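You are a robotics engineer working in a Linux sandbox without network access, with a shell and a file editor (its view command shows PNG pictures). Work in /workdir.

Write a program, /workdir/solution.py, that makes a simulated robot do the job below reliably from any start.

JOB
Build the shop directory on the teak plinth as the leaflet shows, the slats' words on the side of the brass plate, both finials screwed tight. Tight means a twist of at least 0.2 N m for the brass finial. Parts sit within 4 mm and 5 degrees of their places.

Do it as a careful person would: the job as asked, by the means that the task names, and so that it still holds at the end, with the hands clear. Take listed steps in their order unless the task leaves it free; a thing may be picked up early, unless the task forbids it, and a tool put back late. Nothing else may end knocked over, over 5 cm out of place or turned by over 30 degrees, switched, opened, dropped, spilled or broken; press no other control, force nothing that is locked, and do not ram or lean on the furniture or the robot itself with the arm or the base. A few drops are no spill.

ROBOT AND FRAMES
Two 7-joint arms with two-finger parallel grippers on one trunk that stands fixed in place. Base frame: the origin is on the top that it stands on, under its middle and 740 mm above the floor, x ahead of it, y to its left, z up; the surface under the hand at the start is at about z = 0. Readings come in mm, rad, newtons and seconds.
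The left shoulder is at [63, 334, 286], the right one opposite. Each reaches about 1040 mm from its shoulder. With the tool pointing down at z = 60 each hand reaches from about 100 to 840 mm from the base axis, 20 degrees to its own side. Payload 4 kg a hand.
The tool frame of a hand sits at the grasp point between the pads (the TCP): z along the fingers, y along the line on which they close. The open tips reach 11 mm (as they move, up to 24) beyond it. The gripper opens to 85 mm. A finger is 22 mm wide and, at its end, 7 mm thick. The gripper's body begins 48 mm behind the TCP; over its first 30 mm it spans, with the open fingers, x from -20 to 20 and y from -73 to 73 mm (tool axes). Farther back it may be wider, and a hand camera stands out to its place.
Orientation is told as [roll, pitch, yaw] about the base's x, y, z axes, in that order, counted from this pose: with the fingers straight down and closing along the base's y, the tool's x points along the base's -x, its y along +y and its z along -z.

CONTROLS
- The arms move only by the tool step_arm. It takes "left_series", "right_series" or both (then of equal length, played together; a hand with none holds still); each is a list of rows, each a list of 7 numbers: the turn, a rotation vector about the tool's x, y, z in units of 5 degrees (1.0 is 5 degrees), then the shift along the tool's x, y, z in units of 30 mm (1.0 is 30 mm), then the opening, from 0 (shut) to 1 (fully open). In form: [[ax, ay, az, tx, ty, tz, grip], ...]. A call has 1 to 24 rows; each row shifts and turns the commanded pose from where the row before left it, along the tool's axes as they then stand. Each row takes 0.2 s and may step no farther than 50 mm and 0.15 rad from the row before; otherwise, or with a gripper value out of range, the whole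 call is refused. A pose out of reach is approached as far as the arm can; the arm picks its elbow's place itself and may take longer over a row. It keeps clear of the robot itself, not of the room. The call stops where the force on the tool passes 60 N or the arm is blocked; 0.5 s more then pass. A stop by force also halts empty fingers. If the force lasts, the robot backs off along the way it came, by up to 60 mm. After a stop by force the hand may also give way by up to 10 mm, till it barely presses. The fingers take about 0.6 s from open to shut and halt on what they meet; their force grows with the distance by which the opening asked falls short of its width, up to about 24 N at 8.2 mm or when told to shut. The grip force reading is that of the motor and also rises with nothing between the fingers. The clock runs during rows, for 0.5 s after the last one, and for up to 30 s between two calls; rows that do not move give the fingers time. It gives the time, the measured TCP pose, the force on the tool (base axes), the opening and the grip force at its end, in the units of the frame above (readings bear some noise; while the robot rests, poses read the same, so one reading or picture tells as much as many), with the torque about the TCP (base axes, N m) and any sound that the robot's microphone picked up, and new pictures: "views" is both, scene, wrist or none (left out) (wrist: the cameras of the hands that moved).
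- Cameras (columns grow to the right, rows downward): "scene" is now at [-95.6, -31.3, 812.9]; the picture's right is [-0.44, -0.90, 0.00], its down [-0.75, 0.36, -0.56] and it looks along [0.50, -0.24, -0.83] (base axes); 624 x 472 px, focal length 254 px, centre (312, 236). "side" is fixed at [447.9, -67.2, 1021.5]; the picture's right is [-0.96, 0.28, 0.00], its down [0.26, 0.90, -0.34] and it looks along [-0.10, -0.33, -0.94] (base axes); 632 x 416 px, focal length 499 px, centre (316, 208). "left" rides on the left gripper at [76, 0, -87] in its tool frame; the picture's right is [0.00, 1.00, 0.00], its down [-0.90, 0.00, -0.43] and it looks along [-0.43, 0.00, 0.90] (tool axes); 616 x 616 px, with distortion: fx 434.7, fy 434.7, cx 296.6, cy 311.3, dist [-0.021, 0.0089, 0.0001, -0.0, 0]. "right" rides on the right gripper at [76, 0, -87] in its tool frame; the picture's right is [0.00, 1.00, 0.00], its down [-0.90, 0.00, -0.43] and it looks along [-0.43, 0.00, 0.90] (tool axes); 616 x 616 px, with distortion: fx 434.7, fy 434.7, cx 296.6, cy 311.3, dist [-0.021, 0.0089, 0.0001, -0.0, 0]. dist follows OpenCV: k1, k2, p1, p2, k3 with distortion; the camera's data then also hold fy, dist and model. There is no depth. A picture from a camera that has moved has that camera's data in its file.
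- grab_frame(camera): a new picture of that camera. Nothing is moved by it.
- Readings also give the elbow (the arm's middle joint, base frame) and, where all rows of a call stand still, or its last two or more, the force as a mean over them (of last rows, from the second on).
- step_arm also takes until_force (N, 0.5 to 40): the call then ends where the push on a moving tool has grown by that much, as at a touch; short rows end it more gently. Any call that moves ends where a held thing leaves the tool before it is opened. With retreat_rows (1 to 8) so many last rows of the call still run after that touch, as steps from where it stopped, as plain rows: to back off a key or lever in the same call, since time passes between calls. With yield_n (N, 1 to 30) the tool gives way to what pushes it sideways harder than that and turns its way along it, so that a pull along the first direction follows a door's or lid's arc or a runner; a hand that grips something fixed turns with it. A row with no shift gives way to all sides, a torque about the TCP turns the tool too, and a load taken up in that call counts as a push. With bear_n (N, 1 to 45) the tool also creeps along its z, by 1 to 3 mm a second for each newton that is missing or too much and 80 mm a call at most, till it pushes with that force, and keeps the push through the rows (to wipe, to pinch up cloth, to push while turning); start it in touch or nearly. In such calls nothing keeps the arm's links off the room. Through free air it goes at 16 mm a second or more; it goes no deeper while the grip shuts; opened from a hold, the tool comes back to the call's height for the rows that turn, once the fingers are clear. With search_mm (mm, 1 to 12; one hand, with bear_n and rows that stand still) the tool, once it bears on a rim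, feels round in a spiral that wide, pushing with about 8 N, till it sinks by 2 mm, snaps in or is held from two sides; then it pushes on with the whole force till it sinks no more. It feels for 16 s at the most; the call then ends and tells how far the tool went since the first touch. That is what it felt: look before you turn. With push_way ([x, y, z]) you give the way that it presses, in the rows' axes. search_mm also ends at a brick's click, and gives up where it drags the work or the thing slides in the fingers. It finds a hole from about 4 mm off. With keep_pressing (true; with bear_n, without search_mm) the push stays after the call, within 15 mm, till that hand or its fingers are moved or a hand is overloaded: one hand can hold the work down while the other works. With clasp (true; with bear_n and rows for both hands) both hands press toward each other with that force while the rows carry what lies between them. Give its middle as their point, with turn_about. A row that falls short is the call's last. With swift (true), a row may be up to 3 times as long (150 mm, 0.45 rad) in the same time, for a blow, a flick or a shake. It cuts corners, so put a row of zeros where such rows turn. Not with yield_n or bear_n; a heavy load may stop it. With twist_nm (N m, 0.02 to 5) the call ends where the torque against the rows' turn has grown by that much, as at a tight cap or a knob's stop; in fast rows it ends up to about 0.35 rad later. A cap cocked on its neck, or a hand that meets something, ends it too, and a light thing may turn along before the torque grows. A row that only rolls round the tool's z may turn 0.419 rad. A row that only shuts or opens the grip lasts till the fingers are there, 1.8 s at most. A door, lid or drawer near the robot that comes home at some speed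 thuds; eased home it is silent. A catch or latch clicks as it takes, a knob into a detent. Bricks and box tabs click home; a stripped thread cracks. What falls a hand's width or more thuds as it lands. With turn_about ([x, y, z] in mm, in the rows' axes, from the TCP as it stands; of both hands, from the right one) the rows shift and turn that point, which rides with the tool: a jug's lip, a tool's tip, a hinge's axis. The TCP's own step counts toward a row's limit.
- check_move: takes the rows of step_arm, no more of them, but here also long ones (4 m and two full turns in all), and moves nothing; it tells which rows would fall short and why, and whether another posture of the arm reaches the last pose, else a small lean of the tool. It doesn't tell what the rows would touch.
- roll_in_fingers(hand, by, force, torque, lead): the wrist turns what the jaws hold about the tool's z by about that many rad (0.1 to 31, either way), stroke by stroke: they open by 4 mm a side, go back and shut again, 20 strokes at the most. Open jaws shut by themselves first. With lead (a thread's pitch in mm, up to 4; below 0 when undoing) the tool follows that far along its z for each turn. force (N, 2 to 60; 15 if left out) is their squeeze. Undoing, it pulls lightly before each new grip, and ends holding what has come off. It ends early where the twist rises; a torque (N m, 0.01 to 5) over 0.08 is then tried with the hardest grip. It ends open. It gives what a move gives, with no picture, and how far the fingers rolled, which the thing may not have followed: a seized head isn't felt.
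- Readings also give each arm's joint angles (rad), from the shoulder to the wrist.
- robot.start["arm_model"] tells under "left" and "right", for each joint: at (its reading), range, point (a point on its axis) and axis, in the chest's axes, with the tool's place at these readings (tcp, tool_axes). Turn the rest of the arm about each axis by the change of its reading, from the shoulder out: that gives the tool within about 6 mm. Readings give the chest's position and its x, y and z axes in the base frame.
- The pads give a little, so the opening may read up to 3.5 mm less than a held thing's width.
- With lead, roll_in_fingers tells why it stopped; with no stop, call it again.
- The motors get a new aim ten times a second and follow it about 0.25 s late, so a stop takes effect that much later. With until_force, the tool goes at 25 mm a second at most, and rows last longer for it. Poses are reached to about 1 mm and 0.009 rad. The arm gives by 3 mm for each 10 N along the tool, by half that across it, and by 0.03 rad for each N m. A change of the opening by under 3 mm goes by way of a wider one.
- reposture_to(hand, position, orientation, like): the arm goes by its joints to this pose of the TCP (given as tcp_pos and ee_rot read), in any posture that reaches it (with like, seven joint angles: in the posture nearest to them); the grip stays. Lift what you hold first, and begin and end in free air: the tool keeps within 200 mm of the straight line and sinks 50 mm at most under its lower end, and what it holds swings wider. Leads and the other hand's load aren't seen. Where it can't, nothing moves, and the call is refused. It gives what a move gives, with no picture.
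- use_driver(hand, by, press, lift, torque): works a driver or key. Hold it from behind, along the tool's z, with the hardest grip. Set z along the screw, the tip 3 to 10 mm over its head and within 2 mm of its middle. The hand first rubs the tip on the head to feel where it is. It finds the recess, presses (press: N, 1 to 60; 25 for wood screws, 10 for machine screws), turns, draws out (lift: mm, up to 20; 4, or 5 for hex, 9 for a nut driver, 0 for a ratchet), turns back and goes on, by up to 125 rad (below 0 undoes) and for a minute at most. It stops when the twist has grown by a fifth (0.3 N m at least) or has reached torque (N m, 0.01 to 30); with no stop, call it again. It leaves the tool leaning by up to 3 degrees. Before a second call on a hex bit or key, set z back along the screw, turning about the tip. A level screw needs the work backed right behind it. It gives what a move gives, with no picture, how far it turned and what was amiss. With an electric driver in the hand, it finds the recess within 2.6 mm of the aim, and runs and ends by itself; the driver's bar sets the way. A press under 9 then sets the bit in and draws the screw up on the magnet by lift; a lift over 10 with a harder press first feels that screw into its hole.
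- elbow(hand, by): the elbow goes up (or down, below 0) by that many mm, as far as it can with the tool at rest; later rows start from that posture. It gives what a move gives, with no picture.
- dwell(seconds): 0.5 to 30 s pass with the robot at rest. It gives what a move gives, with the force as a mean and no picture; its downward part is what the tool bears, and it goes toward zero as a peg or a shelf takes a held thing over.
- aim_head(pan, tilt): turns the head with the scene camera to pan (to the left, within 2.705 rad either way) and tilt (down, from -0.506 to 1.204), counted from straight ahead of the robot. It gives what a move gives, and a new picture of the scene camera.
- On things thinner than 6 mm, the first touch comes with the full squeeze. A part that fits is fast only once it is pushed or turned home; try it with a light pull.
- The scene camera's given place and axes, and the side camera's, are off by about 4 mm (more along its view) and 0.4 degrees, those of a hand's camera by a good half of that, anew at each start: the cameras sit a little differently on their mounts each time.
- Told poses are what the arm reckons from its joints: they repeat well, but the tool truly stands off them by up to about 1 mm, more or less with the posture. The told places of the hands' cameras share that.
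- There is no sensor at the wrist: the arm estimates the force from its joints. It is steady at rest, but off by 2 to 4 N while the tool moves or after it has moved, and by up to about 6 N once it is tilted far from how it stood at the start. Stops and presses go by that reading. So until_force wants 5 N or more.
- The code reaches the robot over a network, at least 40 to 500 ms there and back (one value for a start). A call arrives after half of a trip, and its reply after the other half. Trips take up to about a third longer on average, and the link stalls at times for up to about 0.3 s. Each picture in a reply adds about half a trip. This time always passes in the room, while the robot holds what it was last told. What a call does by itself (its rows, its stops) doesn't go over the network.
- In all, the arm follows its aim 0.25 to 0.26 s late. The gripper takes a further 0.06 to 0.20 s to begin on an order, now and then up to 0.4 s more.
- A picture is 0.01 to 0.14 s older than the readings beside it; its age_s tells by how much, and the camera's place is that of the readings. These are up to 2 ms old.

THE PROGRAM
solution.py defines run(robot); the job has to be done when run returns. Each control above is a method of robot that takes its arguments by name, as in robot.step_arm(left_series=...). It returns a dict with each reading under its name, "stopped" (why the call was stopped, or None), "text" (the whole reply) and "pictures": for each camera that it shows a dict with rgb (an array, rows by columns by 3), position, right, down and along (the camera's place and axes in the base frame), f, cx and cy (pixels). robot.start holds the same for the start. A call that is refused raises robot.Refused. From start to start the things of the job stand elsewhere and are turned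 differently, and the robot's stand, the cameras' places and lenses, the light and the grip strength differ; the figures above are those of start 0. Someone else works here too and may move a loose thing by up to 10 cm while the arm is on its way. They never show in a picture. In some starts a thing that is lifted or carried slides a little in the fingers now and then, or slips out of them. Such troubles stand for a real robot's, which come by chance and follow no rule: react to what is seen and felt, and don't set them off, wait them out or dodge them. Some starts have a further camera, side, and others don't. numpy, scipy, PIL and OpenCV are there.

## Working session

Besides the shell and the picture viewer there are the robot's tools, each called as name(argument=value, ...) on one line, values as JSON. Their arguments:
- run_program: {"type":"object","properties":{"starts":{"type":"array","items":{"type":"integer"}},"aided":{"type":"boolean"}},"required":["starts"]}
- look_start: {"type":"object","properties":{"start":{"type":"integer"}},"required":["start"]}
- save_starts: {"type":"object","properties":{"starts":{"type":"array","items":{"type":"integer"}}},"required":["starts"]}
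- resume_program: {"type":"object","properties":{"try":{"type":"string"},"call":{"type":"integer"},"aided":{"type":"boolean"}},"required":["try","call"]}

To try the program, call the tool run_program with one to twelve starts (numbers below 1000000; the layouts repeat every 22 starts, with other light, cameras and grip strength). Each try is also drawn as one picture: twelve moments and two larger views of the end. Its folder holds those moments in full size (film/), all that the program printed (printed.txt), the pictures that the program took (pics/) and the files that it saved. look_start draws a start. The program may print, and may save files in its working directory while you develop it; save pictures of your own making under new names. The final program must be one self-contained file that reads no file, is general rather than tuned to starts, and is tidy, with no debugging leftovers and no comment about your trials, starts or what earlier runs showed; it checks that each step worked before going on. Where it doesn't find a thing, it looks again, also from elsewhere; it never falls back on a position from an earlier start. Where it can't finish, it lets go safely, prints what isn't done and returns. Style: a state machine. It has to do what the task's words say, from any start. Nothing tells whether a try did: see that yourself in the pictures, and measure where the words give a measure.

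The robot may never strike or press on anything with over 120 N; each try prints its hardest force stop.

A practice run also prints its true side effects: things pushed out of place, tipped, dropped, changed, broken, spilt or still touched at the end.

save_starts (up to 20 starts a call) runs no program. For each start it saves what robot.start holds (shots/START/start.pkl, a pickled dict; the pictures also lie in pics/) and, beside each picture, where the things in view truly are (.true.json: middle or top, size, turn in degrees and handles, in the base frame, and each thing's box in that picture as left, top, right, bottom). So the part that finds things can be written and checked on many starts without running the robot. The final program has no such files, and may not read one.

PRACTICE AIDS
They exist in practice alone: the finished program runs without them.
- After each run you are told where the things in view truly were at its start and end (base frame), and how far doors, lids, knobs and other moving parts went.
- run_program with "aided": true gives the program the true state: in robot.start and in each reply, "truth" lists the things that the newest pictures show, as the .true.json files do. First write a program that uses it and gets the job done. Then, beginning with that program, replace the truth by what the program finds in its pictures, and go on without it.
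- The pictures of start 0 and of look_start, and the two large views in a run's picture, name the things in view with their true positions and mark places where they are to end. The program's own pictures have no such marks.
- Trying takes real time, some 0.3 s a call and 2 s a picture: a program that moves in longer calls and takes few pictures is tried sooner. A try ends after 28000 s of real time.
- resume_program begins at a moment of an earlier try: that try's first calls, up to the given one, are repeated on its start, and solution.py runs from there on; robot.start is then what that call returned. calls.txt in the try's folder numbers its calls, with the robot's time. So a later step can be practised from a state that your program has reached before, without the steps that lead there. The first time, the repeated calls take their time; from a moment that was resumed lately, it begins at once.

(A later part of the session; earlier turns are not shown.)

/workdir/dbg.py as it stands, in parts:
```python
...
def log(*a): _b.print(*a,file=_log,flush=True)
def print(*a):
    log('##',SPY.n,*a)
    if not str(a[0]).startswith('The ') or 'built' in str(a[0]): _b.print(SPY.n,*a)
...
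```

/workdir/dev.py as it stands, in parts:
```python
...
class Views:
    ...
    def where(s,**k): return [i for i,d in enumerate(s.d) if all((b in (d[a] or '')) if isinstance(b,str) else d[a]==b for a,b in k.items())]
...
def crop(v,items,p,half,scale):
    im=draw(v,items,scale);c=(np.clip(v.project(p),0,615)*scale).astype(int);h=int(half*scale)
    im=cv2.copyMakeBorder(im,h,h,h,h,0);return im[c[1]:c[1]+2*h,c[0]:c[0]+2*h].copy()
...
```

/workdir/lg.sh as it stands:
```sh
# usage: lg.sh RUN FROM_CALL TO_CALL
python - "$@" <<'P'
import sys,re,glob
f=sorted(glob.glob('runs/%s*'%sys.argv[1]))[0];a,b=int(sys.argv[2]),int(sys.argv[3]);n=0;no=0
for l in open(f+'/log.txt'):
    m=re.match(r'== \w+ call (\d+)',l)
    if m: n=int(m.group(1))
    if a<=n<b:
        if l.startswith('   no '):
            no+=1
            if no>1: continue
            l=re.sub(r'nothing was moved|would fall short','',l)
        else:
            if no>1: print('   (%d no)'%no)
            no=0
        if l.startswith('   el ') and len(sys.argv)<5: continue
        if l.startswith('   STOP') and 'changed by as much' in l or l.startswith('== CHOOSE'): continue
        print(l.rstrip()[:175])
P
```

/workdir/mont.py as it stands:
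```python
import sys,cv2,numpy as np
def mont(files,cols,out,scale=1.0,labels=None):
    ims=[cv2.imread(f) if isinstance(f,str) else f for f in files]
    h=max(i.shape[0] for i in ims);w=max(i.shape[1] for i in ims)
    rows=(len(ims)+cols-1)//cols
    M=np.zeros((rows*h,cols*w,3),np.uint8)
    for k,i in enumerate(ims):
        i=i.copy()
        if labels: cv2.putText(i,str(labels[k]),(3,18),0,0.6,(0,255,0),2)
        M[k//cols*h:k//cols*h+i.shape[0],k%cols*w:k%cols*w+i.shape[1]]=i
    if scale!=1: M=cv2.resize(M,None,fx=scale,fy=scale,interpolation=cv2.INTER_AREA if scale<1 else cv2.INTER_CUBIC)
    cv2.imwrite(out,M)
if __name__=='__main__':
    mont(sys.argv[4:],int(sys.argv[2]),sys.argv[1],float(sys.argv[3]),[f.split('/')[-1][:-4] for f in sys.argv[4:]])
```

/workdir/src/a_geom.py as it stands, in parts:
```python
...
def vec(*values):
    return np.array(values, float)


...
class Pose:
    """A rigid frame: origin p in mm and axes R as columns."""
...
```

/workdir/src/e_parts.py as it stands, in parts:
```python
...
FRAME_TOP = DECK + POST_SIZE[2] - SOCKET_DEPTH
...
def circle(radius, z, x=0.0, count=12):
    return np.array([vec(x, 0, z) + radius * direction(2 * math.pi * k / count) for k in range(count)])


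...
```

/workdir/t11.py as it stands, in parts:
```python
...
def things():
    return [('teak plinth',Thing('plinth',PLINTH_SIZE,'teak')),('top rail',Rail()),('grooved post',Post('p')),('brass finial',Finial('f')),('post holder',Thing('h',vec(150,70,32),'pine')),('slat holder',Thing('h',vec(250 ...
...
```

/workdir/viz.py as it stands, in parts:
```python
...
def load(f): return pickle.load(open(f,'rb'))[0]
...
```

```bash
cd /workdir && awk '/== LOCATE call (6[6-9][0-9]|7[0-4][0-9])/{p=1} /== RECOVER call 747/{p=0} p' runs/021_start37/log.txt | cut -c1-170 | tail -52
```

```text
   no 698 right hand would fall short: row 3, 4, 5, 6, 7, 8, 9, 10, 11, 12 (row 3: joint 6, 7 at its end (1 is at the shoulder); short by 5.0 mm and 0.087 rad; another po
   el 699 repo right tcp [ 260. -278.  285.] roll90 elbow [143.  29. 489.] swivel 105 [-104.  -61.  -37.  121.  -35.  104. -175.]
   no 700 right hand would fall short: row 3, 4, 5, 6, 7, 8, 9, 10, 11, 12 (row 3: joint 6, 7 at its end (1 is at the shoulder); short by 11.0 mm and 0.175 rad; another p
   el 701 repo right tcp [ 260. -278.  285.] roll90 elbow [143.  29. 489.] swivel 105 [-104.  -61.  -37.  121.  -35.  104. -175.]
   no 702 right hand would fall short: row 3, 4, 5, 6, 7, 8, 9, 10, 11, 12 (row 3: joint 6, 7 at its end (1 is at the shoulder); short by 6.0 mm and 0.244 rad; another po
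   el 703 repo right tcp [ 260. -278.  285.] roll90 elbow [143.  29. 489.] swivel 105 [-104.  -61.  -37.  121.  -35.  104. -175.]
   no 704 right hand would fall short: row 3, 4, 5, 6, 7, 8, 9, 10 (row 3: joint 6, 7 at its end (1 is at the shoulder); short by 13.0 mm and 0.349 rad; another posture o
   el 705 repo right tcp [ 260. -278.  285.] roll90 elbow [143.  29. 489.] swivel 105 [-104.  -61.  -37.  121.  -35.  104. -175.]
   no 706 right hand would fall short: row 4, 5, 6, 7, 8, 9, 10, 11, 12 (row 4: joint 6, 7 at its end (1 is at the shoulder); short by 24.0 mm and 0.279 rad; another post
   el 707 repo right tcp [ 260. -278.  285.] roll90 elbow [143.  29. 489.] swivel 105 [-104.  -61.  -37.  121.  -35.  104. -175.]
   no 708 right hand would fall short: row 3, 4, 5, 6, 7, 8, 9, 10, 11, 12 (row 3: joint 6, 7 at its end (1 is at the shoulder); short by 12.0 mm and 0.244 rad; another p
   el 709 repo right tcp [ 260. -278.  285.] roll90 elbow [143.  29. 489.] swivel 105 [-104.  -61.  -37.  121.  -35.  104. -175.]
   no 710 right hand would fall short: row 3, 4, 5, 6, 7, 8, 9, 10, 11, 12 (row 3: joint 6, 7 at its end (1 is at the shoulder); short by 7.0 mm and 0.105 rad; another po
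   el 711 repo right tcp [ 260. -278.  285.] roll90 elbow [143.  29. 489.] swivel 105 [-104.  -61.  -37.  121.  -35.  104. -175.]
   no 712 right hand would fall short: row 3, 4, 5, 6, 7, 8, 9, 10, 11 (row 3: joint 6, 7 at its end (1 is at the shoulder); short by 7.0 mm and 0.349 rad; another postur
   el 713 repo right tcp [ 260. -278.  285.] roll90 elbow [143.  29. 489.] swivel 105 [-104.  -61.  -37.  121.  -35.  104. -175.]
   no 714 right hand would fall short: row 3, 4, 5, 6, 7, 8, 9, 10, 11, 12 (row 3: joint 6, 7 at its end (1 is at the shoulder); short by 4.0 mm and 0.157 rad; another po
   el 715 repo right tcp [ 260. -278.  285.] roll90 elbow [143.  29. 489.] swivel 105 [-104.  -61.  -37.  121.  -35.  104. -175.]
   no 716 right hand would fall short: row 3, 4, 5, 6, 7, 8, 9, 10, 11, 12 (row 3: joint 6, 7 at its end (1 is at the shoulder); short by 6.0 mm and 0.244 rad; another po
   el 717 repo right tcp [ 260. -278.  285.] roll90 elbow [143.  29. 489.] swivel 105 [-104.  -61.  -37.  121.  -35.  104. -175.]
   no 718 right hand would fall short: row 3, 4, 5, 6, 7, 8, 9, 10, 11, 12 (row 3: joint 6, 7 at its end (1 is at the shoulder); short by 13.0 mm and 0.192 rad; another p
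   el 719 repo right tcp [ 260. -278.  285.] roll90 elbow [143.  29. 489.] swivel 105 [-104.  -61.  -37.  121.  -35.  104. -175.]
   no 720 right hand would fall short: row 3, 4, 5, 6, 7, 8, 9, 10 (row 3: joint 6, 7 at its end (1 is at the shoulder); short by 14.0 mm and 0.436 rad; another posture o
   el 721 repo right tcp [ 260. -278.  285.] roll90 elbow [143.  29. 489.] swivel 105 [-104.  -61.  -37.  121.  -35.  104. -175.]
   no 722 right hand would fall short: row 4, 5, 6, 7, 8, 9, 10, 11, 12 (row 4: joint 6, 7 at its end (1 is at the shoulder); short by 16.0 mm and 0.175 rad; another post
   el 723 repo right tcp [ 260. -278.  285.] roll90 elbow [143.  29. 489.] swivel 105 [-104.  -61.  -37.  121.  -35.  104. -175.]
   no 724 right hand would fall short: row 3, 4, 5, 6, 7, 8, 9, 10 (row 3: joint 6, 7 at its end (1 is at the shoulder); short by 14.0 mm and 0.349 rad; another posture o
   el 725 repo right tcp [ 260. -278.  285.] roll90 elbow [143.  29. 489.] swivel 105 [-104.  -61.  -37.  121.  -35.  104. -175.]
   no 726 right hand would fall short: row 4, 5, 6, 7, 8, 9, 10, 11, 12 (row 4: joint 6, 7 at its end (1 is at the shoulder); short by 23.0 mm and 0.297 rad; another post
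   el 727 repo right tcp [ 260. -278.  285.] roll90 elbow [143.  29. 489.] swivel 105 [-104.  -61.  -37.  121.  -35.  104. -175.]
   no 728 right hand would fall short: row 6, 9, 10, 11, 12 (row 6: joint 6, 7 at its end (1 is at the shoulder); short by 11.0 mm and 0.035 rad; another posture of the a
   el 729 repo right tcp [ 260. -278.  285.] roll90 elbow [143.  29. 489.] swivel 105 [-104.  -61.  -37.  121.  -35.  104. -175.]
   no 730 right hand would fall short: row 3, 4, 5, 6, 7, 8, 9, 10 (row 3: joint 6, 7 at its end (1 is at the shoulder); short by 9.0 mm and 0.419 rad; another posture of
   el 731 repo right tcp [ 260. -278.  285.] roll90 elbow [143.  29. 489.] swivel 105 [-104.  -61.  -37.  121.  -35.  104. -175.]
   no 732 right hand would fall short: row 3, 4, 5, 6, 7, 8, 9, 10, 11, 12 (row 3: joint 6, 7 at its end (1 is at the shoulder); short by 2.0 mm and 0.07 rad; another pos
   el 733 repo right tcp [ 260. -278.  285.] roll90 elbow [143.  29. 489.] swivel 105 [-104.  -61.  -37.  121.  -35.  104. -175.]
   no 734 right hand would fall short: row 6, 7, 8, 9, 10, 11, 12 (row 6: joint 6, 7 at its end (1 is at the shoulder); short by 34.0 mm and 0.122 rad; another posture of
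   el 735 repo right tcp [ 260. -278.  285.] roll90 elbow [143.  29. 489.] swivel 105 [-104.  -61.  -37.  121.  -35.  104. -175.]
   no 736 right hand would fall short: row 5, 6, 7, 8, 9, 10, 11, 12 (row 5: joint 6, 7 at its end (1 is at the shoulder); short by 43.0 mm and 0.192 rad; another posture
   el 737 repo right tcp [ 260. -278.  285.] roll90 elbow [143.  29. 489.] swivel 105 [-104.  -61.  -37.  121.  -35.  104. -175.]
   no 738 right hand would fall short: row 8, 9, 10, 11, 12 (row 8: joint 6, 7 at its end (1 is at the shoulder); short by 20.0 mm and 0.105 rad; another posture of the a
   el 739 repo right tcp [ 260. -278.  285.] roll90 elbow [143.  29. 489.] swivel 105 [-104.  -61.  -37.  121.  -35.  104. -175.]
   no 740 right hand would fall short: row 5, 6, 7, 8, 9, 10, 11, 12 (row 5: joint 6, 7 at its end (1 is at the shoulder); short by 10.0 mm and 0.07 rad; another posture 
   el 741 repo right tcp [ 260. -278.  285.] roll90 elbow [143.  29. 489.] swivel 105 [-104.  -61.  -37.  121.  -35.  104. -175.]
   no 742 right hand would fall short: row 7, 8, 9, 10, 11, 12 (row 7: joint 6, 7 at its end (1 is at the shoulder); short by 16.0 mm and 0.105 rad; another posture of th
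   el 743 repo right tcp [ 260. -278.  285.] roll90 elbow [143.  29. 489.] swivel 105 [-104.  -61.  -37.  121.  -35.  104. -175.]
   no 744 right hand would fall short: row 4, 5, 6, 7, 8, 9, 10, 11, 12 (row 4: joint 6, 7 at its end (1 is at the shoulder); short by 10.0 mm and 0.122 rad; another post
   el 745 repo right tcp [ 260. -278.  285.] roll90 elbow [143.  29. 489.] swivel 105 [-104.  -61.  -37.  121.  -35.  104. -175.]
   TEXT 747 the right upper arm leant on something, up to 32 N
   el 747 step right tcp [ 315. -485.  104.] roll91 elbow [ 460. -200.  285.] swivel 113 [-163.  -89.  -56.  129.  -67.  109. -175.]
   STOP 747 stopped in row 18 (right hand): the arm was blocked (upper arm on something outside); the 
## 747 Trouble: the right arm did not get where it should (stopped in row 18 (right hand): the arm was blocked (upper arm on something outside); the commanded pose is now
```

```bash
cd /workdir && sh lg.sh 021_start1 760 965 | cut -c1-170 | head -90
```

```text
== SCREW call 782 t=1260 cpu=38 first finial
   TEXT 783 fingers rolled: 15.184
   TEXT 783 strokes: 6
   rolled 783 [ 118.3 -453.9  239.6] 40.0 [ 0.1  0.1 -0. ]
   TEXT 785 fingers rolled: 15.708
   TEXT 785 strokes: 6
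   rolled 785 [ 118.7 -452.5  236.3] 40.3 [-0.1  0.3  0.1]
   TEXT 787 fingers rolled: 6.632
   TEXT 787 strokes: 6
   TEXT 787 stopped: the twist at the wrist rose to the torque asked for
   STOP 787 the twist at the wrist rose to the torque asked for
   rolled 787 [ 120.7 -455.4  235.3] 39.2 [0.2 0.3 0. ]
== LOCATE call 789 t=1449 cpu=38 first finial
   view 121 call 793 right [ 128.2 -442.6  285.2] lean6 roll-49
   view 122 call 797 right [ 105.2 -454.5  285. ] lean6 roll49
  fit first finial [ 120.8 -457.   222. ] y22.2 t0.0 +z m0.90 from [ 120.6 -456.7  221.8] y-80.4 t0.0 +z TRUE d[-0.2  0.  -0. ] y-101 t0
## 797 The first finial is in place.
== LOCATE call 797 t=1460 cpu=38 second finial
   view 123 call 802 right [ 105.7 -809.8   75.4] lean6 roll-53
   view 124 call 806 right [  80.4 -810.5   75.6] lean6 roll53
  fit second finial [  92.7 -818.5   12. ] y22.2 t0.0 +z m0.89 from [  93.6 -819.2   12. ] y27.2 t0.0 +z TRUE d[-0.3 -0.5  0. ] y-101 t0
== PLAN call 806 t=1477 cpu=39 second finial
== FIT call 807 t=1477 cpu=39 second finial
  pick right second finial grasp [ 0.   0.  14.5] lean0
   view 125 call 811 right [  92.7 -818.2   86.5] lean0 roll-12
   push 814 [  92.7 -819.    26.7] short 0.2 F [2.3 0.2 2.4]
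  picked 816 26.9
   view 126 call 819 right [ 143.7 -593.2  266. ] lean0 roll-9
   load share 0.87 d [ 1.3  1.7 -3.1] [0. 0. 0.]
   frame d [-0.2  1.9  0. ]
   push 821 [ 150.4 -619.9  247. ] short 6.5 F [ 0.5 -0.2  1.5]
   view 127 call 825 right [ 144.  -595.7  269.8] lean0 roll-9
   load share 0.87 d [ 0.2  0.4 -0.6] [0.1 0.  0. ]
   frame d [-0.3  1.8 -0. ]
   push 827 [ 149.4 -620.7  247.2] short 6.1 F [ 1.5 -0.1  4.1]
== SCREW call 827 t=1507 cpu=39 second finial
   TEXT 828 heard: thud
   TEXT 828 fingers rolled: 2.618
   TEXT 828 strokes: 2
   TEXT 828 stopped: the grip shut on nothing
   STOP 828 the grip shut on nothing
   rolled 828 [ 150.  -620.4  244.2] 0.0 [-0.1  0.3  0.2]
## 830 Trouble: the second finial did not screw on (the grip shut on nothing).
== RECOVER call 830 t=1531 cpu=39 second finial
== FIND_PLINTH call 830 t=1531 cpu=39 second finial
   view 128 call 835 right [  66.2 -549.1  234. ] lean9 roll-70
   view 129 call 840 right [ 242.  -519.7  306.6] lean9 roll47
  fit plinth [ 134.7 -538.5   18.9] y-80.4 t0.0 +z m0.51 from [ 134.3 -537.6   18.9] y-80.4 t0.0 +z TRUE d[ 0.7 -1.5 -1.1] y-80 t0
== LOCATE call 840 t=1549 cpu=39 second finial
   view 130 call 844 right [ 157.5 -605.7  284.9] lean6 roll-52
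   view 131 call 847 right [ 133.5 -613.1  285.5] lean6 roll52
  fit second finial [ 309.2 -563.8   43. ] y-60.0 t0.0 -x m0.37 from [ 148.1 -618.4  221.8] y-80.4 t0.0 +z TRUE d[ 15.2 188.2  31. ] y-29 t180
  SURVEY
   view 132 call 853 left [206.9  25.1 449.7] lean34 roll0
   view 133 call 872 right [  29.5 -673.7  449.8] lean34 roll1
   view 134 call 872 right [  29.5 -673.7  449.8] lean34 roll1
   view 135 call 872 right [  29.5 -673.7  449.8] lean34 roll1
   view 136 call 872 right [  29.5 -673.7  449.8] lean34 roll1
   view 137 call 872 right [  29.5 -673.7  449.8] lean34 roll1
   view 138 call 878 right [ 294.7 -754.6  111.4] lean6 roll-51
   view 139 call 883 right [ 290.6 -753.5  163.1] lean5 roll78
  fit second finial [ 293.8 -751.4   12. ] y5.5 t0.0 -z m0.96 from [ 295.2 -752.5   12. ] y36.3 t0.0 +z TRUE d[-0.2  0.6  0. ] y-29 t180
== PLAN call 883 t=1610 cpu=43 second finial
== REGRASP call 883 t=1610 cpu=43 second finial
  pick right second finial grasp [  9.9   0.  -12.8] lean38
   view 140 call 889 right [ 321.2 -789.3   71.9] lean38 roll4
   push 892 [ 297.7 -761.2   25.3] short 0.6 F [-0.2 -1.3  1.3]
  picked 894 26.9
  put right [  65.  -785.    13.4] y135.0 t0.0 +x lean52
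   push 898 [  55.7 -776.4   24. ] short 1.7 F [ 2.6 -0.4  6. ]
== LOCATE call 900 t=1638 cpu=43 second finial
   view 141 call 906 right [  77.1 -775.6   78.3] lean6 roll-53
   view 142 call 910 right [  51.7 -775.3   78. ] lean6 roll53
  fit second finial [  62.  -787.3   13.4] y-60.0 t0.0 -x m0.88 from [  65.  -785.    13.4] y135.0 t0.0 +x TRUE d[ 0.  -0.3  0.4] y56 t85
== PLAN call 910 t=1655 cpu=44 second finial
== REGRASP call 910 t=1655 cpu=44 second finial
  pick right second finial grasp [-11.4   0.    8.8] lean38
   view 143 call 915 right [  95.8 -818.    72.2] lean38 roll31
   push 918 [  68.9 -793.4   24.8] short -0.3 F [-0.4 -1.3  3. ]
  picked 920 26.3
  put right [  65.  -785.    13.6] y-45.0 t0.0 +z lean52
   push 923 [  56.7 -776.8   23.1] short 1.7 F [-0.2 -1.5  7.2]
== LOCATE call 925 t=1678 cpu=44 second finial
   view 144 call 931 right [  77.5 -775.9   75.1] lean6 roll-53
   view 145 call 934 right [  52.1 -776.2   74.9] lean6 roll53
  fit second finial [  72.2 -837.6   12. ] y17.1 t0.0 +z m0.88 from [  65. -785.   12.] y-45.0 t0.0 +z TRUE d[0.2 0.4 0. ] y113 t0
   view 146 call 937 right [  78.4 -823.4   75.6] lean6 roll-25
   view 147 call 941 right [  56.6 -836.2   75. ] lean6 roll81
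  fit second finial [  72.4 -837.7   12. ] y-7.9 t0.0 +z m0.91 from [  72.2 -837.6   12. ] y17.1 t0.0 +z TRUE d[0.4 0.3 0. ] y113 t0
== PLAN call 941 t=1705 cpu=46 second finial
```

```bash
cd /workdir && awk '/== FIT call .*first finial/{p=1} /call 697|no 698/{p=0} p' runs/021_start37/log.txt | grep -v "   no " | cut -c1-150 | sed -n 8,34p; python - <<'E'
import re,glob,collections
for f in sorted(glob.glob('runs/021_*/log.txt')):
    st='';out=[];last=None
    for l in open(f):
        if l.startswith('=='): st=' '.join([l.split()[1]]+l.split()[6:])
        m=re.match(r'   el (\d+) (\w+) (\w+) .*swivel (-?\d+)',l)
        if m and abs(int(m[4]))>35:
            if (st,m[3])!=last: out.append([m[1],m[3][0],st,0])
            out[-1][3]=max(out[-1][3],abs(int(m[4])));last=(st,m[3])
    print(f[5:-8],'; '.join('%s%s %s %d'%tuple(o) for o in out[:9]))
E
```

```text
   push 603 [ 486.3 -505.5   26.6] short 0.1 F [-0.1  0.4 -1.5]
   el 604 step right tcp [ 486. -506.   27.] roll-0 elbow [ 332. -416.  595.] swivel 5 [-16.  43.   9. 103. -11.  35.  10.]
   el 605 step right tcp [ 487. -506.   67.] roll-0 elbow [ 310. -406.  616.] swivel 6 [-16.  38.  10. 102. -10.  41.   9.]
  picked 605 26.2
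   el 607 step right tcp [ 228. -266.  265.] roll-16 elbow [ -47. -361.  692.] swivel 3 [ 13. -15.  -5. 127.  -2.  68. -11.]
   view 105 call 608 right [ 228.  -266.3  265.4] lean0 roll-16
   load share 0.90 d [-0.6  0.  -2.1] [ 0.   0.8 -0. ]
   frame d [-0.  -0.6  0.1]
   el 609 step right tcp [ 253. -265.  249.] roll-14 elbow [ -18. -353.  699.] swivel 2 [ 13. -11.  -5. 128.  -1.  63. -11.]
   el 610 step right tcp [ 254. -264.  247.] roll-14 elbow [ -17. -353.  699.] swivel 2 [ 13. -11.  -5. 128.  -1.  62. -11.]
   STOP 610 stopped in row 5 (right hand): the force on the tool changed by as much as was asked; the 
   push 610 [ 253.8 -264.4  247.2] short 8.3 F [-3.3 -1.   1.3]
   el 611 step right tcp [ 253. -264.  267.] roll-14 elbow [ -28. -355.  697.] swivel 2 [ 13. -12.  -5. 125.  -1.  67. -11.]
   el 613 step right tcp [ 228. -266.  268.] roll-17 elbow [ -54. -362.  690.] swivel 4 [ 13. -16.  -5. 127.  -1.  68. -12.]
   view 106 call 614 right [ 227.8 -266.5  267.5] lean1 roll-17
   load share 0.95 d [-0.1  0.  -0.1] [ 0.  0. -0.]
   frame d [ 0.  -0.5  0. ]
   el 615 step right tcp [ 254. -264.  248.] roll-15 elbow [ -19. -353.  699.] swivel 2 [ 13. -11.  -5. 128.  -1.  63. -12.]
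   el 616 step right tcp [ 254. -264.  247.] roll-15 elbow [ -18. -353.  699.] swivel 2 [ 13. -11.  -5. 128.  -1.  62. -12.]
   STOP 616 stopped in row 6 (right hand): the force on the tool changed by as much as was asked; the 
   push 616 [ 253.5 -264.   247.3] short 8.4 F [-0.5  0.7 -2.9]
   el 617 step right tcp [ 253. -264.  267.] roll-14 elbow [ -27. -355.  697.] swivel 2 [ 12. -12.  -5. 125.  -1.  67. -11.]
   el 619 step right tcp [ 229. -267.  267.] roll-16 elbow [ -54. -361.  690.] swivel 3 [ 13. -16.  -5. 127.  -2.  68. -11.]
   view 107 call 620 right [ 228.6 -267.2  267.4] lean1 roll-16
   load share 0.90 d [0.  0.  0.1] [ 0.  0. -0.]
   frame d [-0.6 -0.6 -0. ]
   el 621 step right tcp [ 254. -264.  248.] roll-14 elbow [ -18. -353.  699.] swivel 2 [ 12. -11.  -5. 128.  -1.  63. -10.]
021_start0 
021_start1 857r LOCATE second finial 38; 896r REGRASP second finial 54; 901r LOCATE second finial 54; 922r REGRASP second finial 56; 926r LOCATE second finial 54; 986r REGRASP second finial 54; 1000r LOCATE second finial 54; 1021r REGRASP second finial 56; 1025r LOCATE second finial 54
021_start2 96r FIT second post 52; 221r REGRASP second post 47; 225r LOCATE second post 43; 607r REGRASP second post 46; 611r LOCATE second post 39; 743r REGRASP second post 48; 747r LOCATE second post 42; 877r REGRASP second post 46; 881r LOCATE second post 39
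021_start28 223l LOCATE yellow slat 48; 291r LOCATE yellow slat 61; 440r PLAN white slat 43
021_start30 
021_start32 
021_start37 220l LOCATE blue slat 49; 447l LOCATE red slat 52; 629r SCREW first finial 97; 636r LOCATE first finial 105; 693r LOCATE second finial 113; 748r FIND_PLINTH second finial 113; 1538r LEAVE second finial 112
021_start38 234r LOCATE green slat 41; 417r REGRASP red slat 36; 436r LOCATE red slat 60; 486r LOCATE black slat 40; 620r SCREW second finial 69
021_start4 137r REGRASP blue slat 37; 157r LOCATE blue slat 38
021_start40 194l LOCATE yellow slat 53; 539r LOCATE first finial 47; 580r SCREW first finial 106; 587r LOCATE first finial 55
021_start43 169r FIT blue slat 82; 171r RECOVER blue slat 83; 179r FIND_PLINTH blue slat 83; 312r FIND_PLINTH yellow slat 38; 315r LOCATE yellow slat 43; 361r FIT yellow slat 39; 800r SCREW first finial 98; 807r LOCATE first finial 51; 1282r REGRASP second finial 53
021_start9 308r REGRASP second post 40; 312r LOCATE second post 39; 357r LOCATE blue slat 78; 388r REGRASP blue slat 40; 392r LOCATE blue slat 39; 531l LOCATE yellow slat 59; 540l PLAN yellow slat 58; 555l FIND_PLINTH yellow slat 57
```

```bash
cd /workdir && for s in 1 4 30 32 37 38 40 43; do echo "--- $s"; awk '/== FIT.*finial/{p=1;n=0;printf "%s %s %s\n",$4,$7,$8} /== (LOCATE|RECOVER)/{p=0} p&&/load share|frame|push|rolled [0-9]|Trouble/{n++; if(n>1)printf "%s |", $0; if(/push|rolled|Trouble/&&n>1)printf "\n"}' runs/021_start$s/log.txt | sed 's/  */ /g' | head -24 | cut -c1-170; done
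```

```text
--- 1
751 first finial
 load share 1.00 d [ 0.1 1.9 -2.6] [ 1.5 -0. -0. ] | frame d [-0.5 0.4 -0.1] | push 764 [ 122. -457.7 247.2] short 7.3 F [ 2.5 -1.2 2.4] |
 load share 1.00 d [-0. 0.1 -0.1] [ 0.3 -0. -0. ] | frame d [-0.1 0.4 -0.1] | push 770 [ 121.9 -458.1 247. ] short 6.9 F [ 1.1 -0.9 2.1] |
 load share 1.00 d [ 0. 0. -0.] [ 0. -0. 0.] | frame d [-0.3 0.1 -0.1] | push 776 [ 122.3 -458.6 247.1] short 7.0 F [ 0.2 -0.3 2.4] |
 load share 1.00 d [ 0. 0. -0.] [ 0. -0. 0.] | frame d [-0.6 0.2 0.1] | push 782 [ 121.1 -456.9 242.9] short 2.6 F [ 1.4 -0.7 1.9] |
 rolled 783 [ 118.3 -453.9 239.6] 40.0 [ 0.1 0.1 -0. ] |
 rolled 785 [ 118.7 -452.5 236.3] 40.3 [-0.1 0.3 0.1] |
 rolled 787 [ 120.7 -455.4 235.3] 39.2 [0.2 0.3 0. ] |
807 second finial
 load share 0.87 d [ 1.3 1.7 -3.1] [0. 0. 0.] | frame d [-0.2 1.9 0. ] | push 821 [ 150.4 -619.9 247. ] short 6.5 F [ 0.5 -0.2 1.5] |
 load share 0.87 d [ 0.2 0.4 -0.6] [0.1 0. 0. ] | frame d [-0.3 1.8 -0. ] | push 827 [ 149.4 -620.7 247.2] short 6.1 F [ 1.5 -0.1 4.1] |
 rolled 828 [ 150. -620.4 244.2] 0.0 [-0.1 0.3 0.2] |
## 830 Trouble: the second finial did not screw on (the grip shut on nothing). |
942 second finial
 load share 0.91 d [ 0.2 2.1 -3.7] [1. 0. 0.] | frame d [-1.4 1.5 0. ] | push 956 [ 149.5 -620.1 247. ] short 5.9 F [ 1.2 -0.1 3.1] |
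 rolled 957 [ 149.3 -619.6 244.4] 0.0 [-0.1 0.3 0.1] |
## 959 Trouble: the second finial did not screw on (the grip shut on nothing). |
1034 second finial
 load share 0.95 d [ 0.1 1.4 -4.1] [ 1.3 -0. -0. ] | frame d [-1.6 1.7 0. ] | push 1047 [ 150.1 -619. 247.7] short 6.2 F [ 0.5 -0.9 4.2] |
 rolled 1048 [ 151.7 -619.2 245.2] 0.0 [-0.2 0.2 0.1] |
## 1050 Trouble: the second finial did not screw on (the grip shut on nothing). |
--- 4
665 first finial
 load share 0.95 d [-0.1 0.4 -1.4] [ 0.1 0.1 -0. ] | frame d [-0.3 1.3 -0.1] | push 679 [ 298.1 -317.2 242.9] short 4.1 F [-2. 0.2 0.3] |
 rolled 680 [ 297.6 -317.4 239.8] 39.9 [-0. -0. 0.1] |
 rolled 682 [ 297.8 -317. 237.7] 39.9 [-0.3 -0.1 0.1] |
 rolled 684 [ 298. -316.8 236.4] 39.5 [-0.3 0. 0.2] |
703 second finial
 load share 0.91 d [-0.1 0.3 -0.6] [ 0.1 0. -0. ] | frame d [-0.4 1.7 -0. ] | push 716 [ 443.3 -392.9 246.3] short 8.2 F [-0.1 -0.1 1.4] |
 load share 0.91 d [-0.1 0.1 -0.1] [ 0.1 0. -0. ] | frame d [ 0.1 1.1 -0.2] | push 722 [ 443. -394.1 242.4] short 4.3 F [-0.5 -0.8 1.3] |
 rolled 723 [ 443.1 -393.8 239.5] 40.9 [-0. -0.4 0.1] |
 rolled 725 [ 440.4 -392.5 237. ] 40.2 [-0.2 -0.3 0.2] |
 rolled 727 [ 442.2 -393.2 236.7] 39.5 [-0.2 -0.1 0.1] |
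--- 30
1077 first finial
 load share 0.71 d [-0.5 0.5 -2.2] [0. 0.1 0. ] | frame d [-0.7 0.1 -0.1] | push 1091 [ 289.5 -326.3 242.7] short 3.4 F [-0.5 -0.1 1.8] |
 rolled 1092 [ 288.3 -325.6 240.6] 38.4 [-0.1 0.1 0.1] |
 rolled 1094 [ 289. -325.8 239. ] 38.4 [-0.1 0.3 0.1] |
 rolled 1096 [ 289.1 -325.7 236.6] 38.4 [-0.1 0.1 0.2] |
1115 second finial
 load share 0.90 d [-1.2 1. -3.8] [0. 0. 0.] | frame d [-0.5 1. 0. ] | push 1128 [ 420.8 -426.4 246.9] short 5.9 F [-0.2 -0.6 1.5] |
 rolled 1129 [ 417.7 -426.6 244.1] 39.2 [-0.1 0.1 0.1] |
 rolled 1131 [ 418.2 -425.3 241.8] 40.0 [-0.1 0.1 0.2] |
 rolled 1133 [ 419. -426.3 239.3] 39.6 [-0.1 0.3 0.1] |
--- 32
502 first finial
 load share 0.95 d [-0.9 0.7 -1.1] [0. 0.1 0. ] | frame d [ 0.3 1.3 -0. ] | push 516 [ 325.1 -301.4 246.6] short 7.6 F [-1. 0.2 -0.1] |
 load share 0.95 d [-0.1 0.1 -0.1] [0. 0.1 0. ] | frame d [-0.4 1.2 -0.1] | push 522 [ 323.6 -300.5 242.5] short 3.4 F [-1.2 -0.6 1.3] |
 rolled 523 [ 322.3 -300.4 240.2] 39.1 [ 0.1 -0.1 -0. ] |
 rolled 525 [ 323.9 -300.3 236.6] 39.7 [ 0.1 -0. -0.1] |
 rolled 527 [ 322.2 -300.6 235.3] 38.9 [ 0.1 -0.1 -0.1] |
554 second finial
 load share 0.95 d [-0.8 0. -2. ] [-0. 1.2 0. ] | frame d [0.4 3.3 0. ] | push 568 [ 418.8 -435.1 247.1] short 7.2 F [-1.5 -0.3 0.5] |
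 load share 1.00 d [-0.2 0. -0.3] [ 0. 0.3 -0. ] | frame d [0.4 3.2 0. ] | push 574 [ 419. -434.6 247.2] short 7.0 F [-1.2 -1.1 1. ] |
 load share 1.00 d [0. 0. 0.] [ 0. 0. -0.] | frame d [0.5 3.3 0. ] | push 580 [ 420.7 -435.7 247.3] short 7.1 F [-0.8 0.4 0.8] |
 load share 1.00 d [ 0. -0. 0.] [ 0. -0. 0.] | frame d [0.4 3. 0. ] | push 586 [ 417.7 -434.7 247.3] short 7.2 F [-1.7 -0.1 1.5] |
 load share 1.00 d [-0. 0. -0.1] [ 0. -0. 0.] | frame d [0.6 3.1 0.1] | push 592 [ 419.2 -436.3 247.3] short 7.1 F [-0.8 0.4 1.2] |
 load share 1.00 d [ 0. -0. 0.1] [ 0. 0.1 -0. ] | frame d [0.4 2.9 0.1] | push 598 [ 419.2 -433.9 247.1] short 6.9 F [-1.4 0.2 0.9] |
## 599 Trouble: the second finial does not go onto its stud. |
627 second finial
 load share 1.00 d [-0.3 0.7 -1.7] [0.1 0.1 0. ] | frame d [-1.2 2. 0.1] | push 640 [ 418.2 -433.8 247.3] short 7.6 F [-1.2 -0.3 1.1] |
 load share 0.95 d [-0.1 0.1 -0.2] [ 0.1 0.1 -0. ] | frame d [0.5 2.3 0. ] | push 646 [ 419.2 -435.9 247.3] short 7.5 F [-0.7 0. 2.1] |
 load share 0.95 d [-0. 0. -0.] [ 0.1 0.1 -0. ] | frame d [-0.9 2.1 -0. ] | push 652 [ 420. -434.7 247.3] short 7.5 F [-1. 0.5 1.4] |
 load share 1.00 d [-0. -0. 0.] [ 0.1 0.1 -0. ] |## 656 Trouble: the top rail is no longer where it was. |
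684 second finial
 load share 0.86 d [-0.7 1.3 -2. ] [0.1 0. 0. ] |## 695 Trouble: the top rail is no longer where it was. |
723 second finial
 load share 0.86 d [-0.5 0.9 -1.6] [ 0. 0. -0.] | frame d [-0.5 3. -0. ] | push 736 [ 419.1 -434.5 247.3] short 7.8 F [-1.2 0. 1.3] |
 load share 0.86 d [-0.1 0.1 -0.1] [ 0. 0. -0.] |## 740 Trouble: the top rail is no longer where it was. |
--- 37
597 first finial
 load share 0.90 d [-0.6 0. -2.1] [ 0. 0.8 -0. ] | frame d [-0. -0.6 0.1] | push 610 [ 253.8 -264.4 247.2] short 8.3 F [-3.3 -1. 1.3] |
 load share 0.95 d [-0.1 0. -0.1] [ 0. 0. -0.] | frame d [ 0. -0.5 0. ] | push 616 [ 253.5 -264. 247.3] short 8.4 F [-0.5 0.7 -2.9] |
 load share 0.90 d [0. 0. 0.1] [ 0. 0. -0.] | frame d [-0.6 -0.6 -0. ] | push 622 [ 254.2 -264.3 247.1] short 8.3 F [-2.1 -1.5 -1.1] |
 load share 1.00 d [-0.1 0.1 -0.1] [ 0. 0.1 -0. ] | frame d [-0.7 -0.7 0.1] | push 628 [ 251.2 -264.4 243. ] short 4.1 F [ 0.3 -0.5 -0.8] |
 rolled 629 [ 250.9 -264.2 240.4] 39.5 [-0.1 -0.3 -0. ] |
 rolled 631 [ 252.2 -263. 238.7] 39.1 [ 0. -0.2 -0.1] |
 rolled 633 [ 252.8 -264. 238.3] 39.5 [ 0. 0. -0.1] |
--- 38
568 first finial
 load share 0.77 d [-0.4 1. -1.4] [0.1 0. 0. ] | frame d [-1.3 0.8 -0.1] | push 582 [ 288.6 -325.7 242.8] short 4.2 F [-0.1 -0.4 1.5] |
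 rolled 583 [ 287.5 -325.6 240.6] 38.9 [ 0. 0.1 -0. ] |
 rolled 585 [ 286.2 -324.7 238.3] 39.6 [0.3 0.2 0. ] |
 rolled 587 [ 289.2 -324.6 236.6] 38.5 [-0. -0. -0.1] |
606 second finial
 load share 1.00 d [-0.1 0.2 -2.2] [ 0.1 0.1 -0. ] | frame d [-0.8 1.9 0.1] | push 619 [ 426.6 -413. 243.3] short 3.7 F [-0.7 -1.4 -0.3] |
 rolled 620 [ 426.3 -413.8 241.4] 40.0 [-0.2 -0.2 -0.1] |
 rolled 622 [ 426.1 -410.7 239.4] 40.0 [-0.1 0. -0.1] |
 rolled 624 [ 427.1 -410.4 236.9] 39.6 [-0. 0.1 0.1] |
--- 40
566 first finial
 load share 0.95 d [-0.4 0.7 -1.3] [0.1 0. 0. ] | frame d [-0.7 0.3 -0. ] | push 579 [ 234. -280.7 242.5] short 3.8 F [ 1.7 -0.2 2.1] |
 rolled 580 [ 233.5 -279.2 240.4] 38.7 [-0. 0.2 0. ] |
 rolled 582 [ 236.6 -279.5 239.3] 39.7 [0.1 0.3 0. ] |
 rolled 584 [ 234.3 -279.8 238.7] 38.4 [0.1 0.3 0.1] |
605 second finial
 load share 0.95 d [-1.2 -0. -1.6] [-0. 0.9 0. ] | frame d [-1.2 0.4 -0.1] | push 618 [ 348.8 -398. 243.3] short 4.4 F [ 2. -0.8 0.9] |
 rolled 619 [ 346.4 -397.2 240.3] 40.6 [0. 0.2 0.2] |
 rolled 621 [ 345.4 -397.4 238.4] 40.6 [-0.1 0.1 0.1] |
 rolled 623 [ 347.2 -397.3 236.6] 40.3 [ 0. 0.2 -0. ] |
--- 43
786 first finial
 load share 1.00 d [-0.5 0.3 -2.1] [ 0.1 0.1 -0. ] | frame d [-1.1 -0.1 -0.1] | push 799 [ 265.6 -290.6 243.1] short 3.8 F [-0.5 0.6 -1.5] |
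 rolled 800 [ 266. -290.3 240.5] 39.9 [ 0.1 -0.1 0.1] |
 rolled 802 [ 266.2 -290.4 238.8] 39.3 [-0.1 0.1 0.2] |
 rolled 804 [ 266.5 -289.7 236.9] 39.3 [-0. 0.3 0.3] |
825 second finial
 load share 0.77 d [-0.2 0.3 -1.1] [ 0. 0.1 -0. ] | frame d [-0.4 1.8 -0. ] | push 838 [ 388.1 -400.1 247.3] short 8.9 F [0.1 0.4 0.5] |
 load share 0.86 d [-0.2 -0. -0.2] [ 0. 0.1 -0. ] | frame d [-0.8 1.8 -0. ] | push 844 [ 388. -399.3 247. ] short 8.4 F [ 1. 0.3 -0.5] |
 load share 0.77 d [0. 0.1 0.1] [0. 0.1 0. ] | frame d [-0.8 1.9 -0. ] | push 850 [ 389.1 -399.8 246.9] short 8.4 F [ 0.4 -0.6 -1.1] |
 load share 0.82 d [-0. -0. 0.] [ 0. 0.1 -0. ] | frame d [-0.7 1.9 0. ] | push 856 [ 386.9 -399.3 246.9] short 8.4 F [-0.6 0.4 -1.7] |
 load share 0.86 d [-0.1 -0. -0.1] [ 0. 0.1 -0. ] | frame d [-0.9 2.2 0. ] | push 862 [ 388. -400.3 247. ] short 8.4 F [0.7 0.2 0.2] |
 load share 0.82 d [ 0.1 -0. 0.2] [ 0. 0.1 -0. ] | frame d [-0.6 1.7 -0. ] | push 868 [ 388.5 -398.2 246.9] short 8.6 F [-0.5 -0.3 -0.9] |
## 869 Trouble: the second finial does not go onto its stud. |
897 second finial
 load share 0.82 d [-0.2 0.3 -1.4] [ 0. 0.1 -0. ] | frame d [-0.2 2. 0. ] | push 910 [ 389.1 -399.5 247.5] short 8.8 F [-0.1 0.6 -1.9] |
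 load share 0.86 d [ 0.2 -0.1 0.3] [ 0. 0.1 -0. ] | frame d [-0.4 2.1 0.1] | push 916 [ 388.2 -399.9 247.2] short 8.7 F [ 0.7 0.7 -0.3] |
 load share 0.82 d [-0. -0. 0.1] [ 0. 0.1 -0. ] | frame d [-1. 1.9 0. ] | push 922 [ 388.5 -399.3 247. ] short 8.7 F [-0.2 0.1 -1.3] |
 load share 0.82 d [-0.3 0. -0.3] [0. 0.1 0. ] | frame d [-0.9 1.9 -0. ] | push 928 [ 386.6 -398.7 247.1] short 8.5 F [ 0.6 0.4 -1. ] |
 load share 0.91 d [-1.4 0.8 -2.8] [ 0. 0. -0.] | frame d [-0.7 1.9 0. ] | push 934 [ 389.8 -400.9 247. ] short 5.5 F [-0.2 0.4 -1.3] |
 rolled 935 [ 388.8 -400.7 244.4] 0.0 [-0.2 -0.1 0.4] |
## 937 Trouble: the second finial did not screw on (the grip shut on nothing). |
987 second finial
 load share 0.59 d [-0.4 -0. 1.4] [ 0. -0. -0.] | frame d [-0.8 2. -0. ] | push 1000 [ 388.2 -399.9 244.5] short 8.5 F [ 0.1 0.2 -0.3] |
 load share 0.77 d [0.5 0.4 0.7] [-0. 0. 0.] | frame d [-0.5 2.3 0. ] | push 1006 [ 387.4 -399.5 244.6] short 9.3 F [ 0.6 0.6 -1.8] |
```

```bash
cd /workdir && for s in 37 40 43 38 4; do echo "--- $s"; awk '/== SCREW/{p=1;print prev} /== (LOCATE|RECOVER)/{p=0} p&&/   el /{print} /   el /{prev=$0}' runs/021_start$s/log.txt | grep -v "^$" | awk '$3=="roll"||NR==1||prevroll==0{print} {prevroll=1}' | head -7 | cut -c1-130; done; python - <<'E'
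import pickle
s=pickle.load(open('/workdir/shots/0/start.pkl','rb'))
import numpy as np
np.set_printoptions(precision=3,suppress=True,linewidth=200)
for k,v in s['arm_model']['right'].items(): print(k,np.array(v).tolist())
E
```

```text
--- 37
   el 628 step right tcp [ 251. -264.  243.] roll-15 elbow [ -18. -352.  699.] swivel 2 [ 12. -11.  -5. 129.  -1.  61. -11.]
   el 629 roll right tcp [ 251. -264.  240.] roll94 elbow [133.  27. 497.] swivel 96 [-103.  -59.  -44.  128.  -37.  100. -175.]
   el 631 roll right tcp [ 252. -263.  239.] roll94 elbow [135.  27. 495.] swivel 95 [-103.  -60.  -44.  127.  -37.  100. -176.]
   el 633 roll right tcp [ 253. -264.  238.] roll176 elbow [ 12. -72. 615.] swivel 58 [ -81.  -38.  -56.  127.  -30.   78. -124.]
--- 40
   el 579 step right tcp [ 234. -281.  242.] roll-3 elbow [ -44. -326.  693.] swivel 7 [ -6. -14. -16. 130.  -4.  63.   7.]
   el 580 roll right tcp [ 234. -279.  240.] roll86 elbow [180.  24. 478.] swivel 104 [-110.  -62.  -38.  130.  -34.  103. -175.]
   el 582 roll right tcp [ 237. -280.  239.] roll86 elbow [186.  22. 479.] swivel 103 [-111.  -62.  -39.  130.  -34.  104. -175.]
   el 584 roll right tcp [ 234. -280.  239.] roll-166 elbow [ -9. -99. 631.] swivel 52 [ -75.  -34.  -50.  130.  -27.   75. -111.]
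   el 619 roll right tcp [ 346. -397.  240.] roll-154 elbow [  76. -337.  706.] swivel 0 [  -4.    2.   10.  118.   -0.   59. -152
   el 621 roll right tcp [ 345. -397.  238.] roll-154 elbow [  76. -337.  706.] swivel 0 [  -4.    2.   10.  118.   -0.   59. -152
   el 623 roll right tcp [ 347. -397.  237.] roll-34 elbow [  73. -337.  706.] swivel 0 [ -7.   2.   6. 119.   0.  57. -33.]
--- 43
   el 799 step right tcp [ 266. -291.  243.] roll5 elbow [ -10. -334.  701.] swivel 3 [ -1.  -9.  -9. 127.  -2.  62.  10.]
   el 800 roll right tcp [ 266. -290.  240.] roll95 elbow [188.  12. 495.] swivel 95 [-112.  -59.  -45.  127.  -38.  100. -175.]
   el 802 roll right tcp [ 266. -290.  239.] roll95 elbow [192.  13. 490.] swivel 96 [-112.  -60.  -45.  126.  -38.  101. -175.]
   el 804 roll right tcp [ 266. -290.  237.] roll-161 elbow [  27. -107.  641.] swivel 48 [ -84.  -32.  -59.  127.  -27.   73. -11
   el 935 roll right tcp [ 389. -401.  244.] roll19 elbow [ 116. -345.  703.] swivel 0 [ -9.   8.   3. 110.  -1.  62.  21.]
   el 1431 roll right tcp [ 386. -400.  240.] roll-161 elbow [ 115. -329.  703.] swivel 3 [   7.    7.   21.  112.   -2.   60. -15
   el 1433 roll right tcp [ 388. -399.  237.] roll-163 elbow [ 123. -327.  702.] swivel 4 [   8.    8.   22.  112.   -2.   60. -15
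--- 38
   el 582 step right tcp [ 289. -326.  243.] roll-5 elbow [  13. -328.  704.] swivel 2 [-10.  -6.  -9. 125.  -1.  61.  -1.]
   el 583 roll right tcp [ 288. -326.  241.] roll-166 elbow [  12. -319.  704.] swivel 3 [ -19.   -6.  -18.  125.   -1.   61. -161
   el 585 roll right tcp [ 286. -325.  238.] roll-156 elbow [  17. -325.  704.] swivel 2 [ -14.   -6.  -14.  125.   -1.   61. -153
   el 587 roll right tcp [ 289. -325.  237.] roll14 elbow [  19. -336.  705.] swivel 0 [  1.  -6.  -1. 126.   0.  60.  16.]
   el 620 roll right tcp [ 426. -414.  241.] roll129 elbow [ 298. -121.  563.] swivel 66 [  44.   48.  103.  106.  -46.   88. -175
   el 622 roll right tcp [ 426. -411.  239.] roll128 elbow [ 301. -116.  557.] swivel 67 [  44.   49.  104.  106.  -46.   88. -175
   el 624 roll right tcp [ 427. -410.  237.] roll-76 elbow [ 183. -266.  683.] swivel 19 [ 31.  18.  55. 106. -15.  64. -58.]
--- 4
   el 679 step right tcp [ 298. -317.  243.] roll-2 elbow [  23. -338.  705.] swivel 0 [  3.  -5.   1. 124.  -0.  61.   0.]
   el 680 roll right tcp [ 298. -317.  240.] roll-153 elbow [  25. -330.  705.] swivel 2 [  -9.   -5.  -12.  124.   -1.   60. -150
   el 682 roll right tcp [ 298. -317.  238.] roll-153 elbow [  31. -331.  706.] swivel 1 [  -8.   -4.  -10.  124.   -1.   61. -150
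   el 684 roll right tcp [ 298. -317.  236.] roll12 elbow [  31. -336.  706.] swivel 0 [  1.  -4.  -2. 124.   0.  60.  13.]
   el 723 roll right tcp [ 443. -394.  240.] roll-170 elbow [ 175. -300.  689.] swivel 11 [  17.   16.   34.  103.   -9.   63. -15
   el 725 roll right tcp [ 440. -392.  237.] roll-170 elbow [ 175. -299.  689.] swivel 11 [  18.   16.   35.  104.   -9.   63. -15
   el 727 roll right tcp [ 442. -393.  237.] roll-87 elbow [ 191. -256.  679.] swivel 21 [ 32.  20.  56. 104. -18.  65. -66.]
at [-0.31608, 0.31608, 0.41731, 1.49732, -0.12933, 1.35542, -2.39826]
range [[-3.05433, 3.05433], [-2.19911, 2.19911], [-3.05433, 3.05433], [0.03491, 2.53073], [-3.05433, 3.05433], [-2.04204, 2.04204], [-3.05433, 3.05433]]
point [[60.0, -330.0, -128.3], [58.3, -335.1, 0.0], [118.5, -361.5, 200.0], [184.8, -377.0, 399.2], [338.9, -509.9, 353.8], [415.3, -579.8, 331.2], [415.4, -579.7, 163.7]]
axis [[0.0, 0.0, 1.0], [0.3108, 0.9505, 0.0], [-0.2954, 0.0966, -0.9505], [0.6503, 0.7492, -0.126], [-0.7197, 0.6606, 0.2136], [0.6762, 0.7367, 0.0], [-0.0001, 0.0001, 1.0]]
slides [False, False, False, False, False, False, False]
tcp [415.5, -579.7, 21.7]
tool_axes [[-1.0, -0.0007, -0.0001], [-0.0007, 1.0, -0.0001], [0.0001, -0.0001, -1.0]]
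```

```bash
cd /workdir && cat > t24.py <<'E'
from dev import *
rows=[];ims=[]
for run in ['021_start1','021_start4','021_start30','021_start32','021_start37','021_start38','021_start40','021_start43']:
    V=Views(run)
    for part in ('first finial','second finial'):
        ids=V.where(load=part,state='FIT')
        if not ids: continue
        v=V[ids[0]];P=v.things['plinth'];side=-1 if 'first' in part else 1
        tip=P@vec(side*82,0,FRAME_TOP+23)
        ims.append(cv2.resize(crop(v,[(circle(3,0,count=16),Pose(tip))],tip,130,2),(420,420)))
while len(ims)%4: ims.append(ims[0]*0)
cv2.imwrite('tmp/a.png',np.vstack([np.hstack(ims[i:i+4]) for i in range(0,len(ims),4)]))
E
python t24.py
```

```text
(no output)
```

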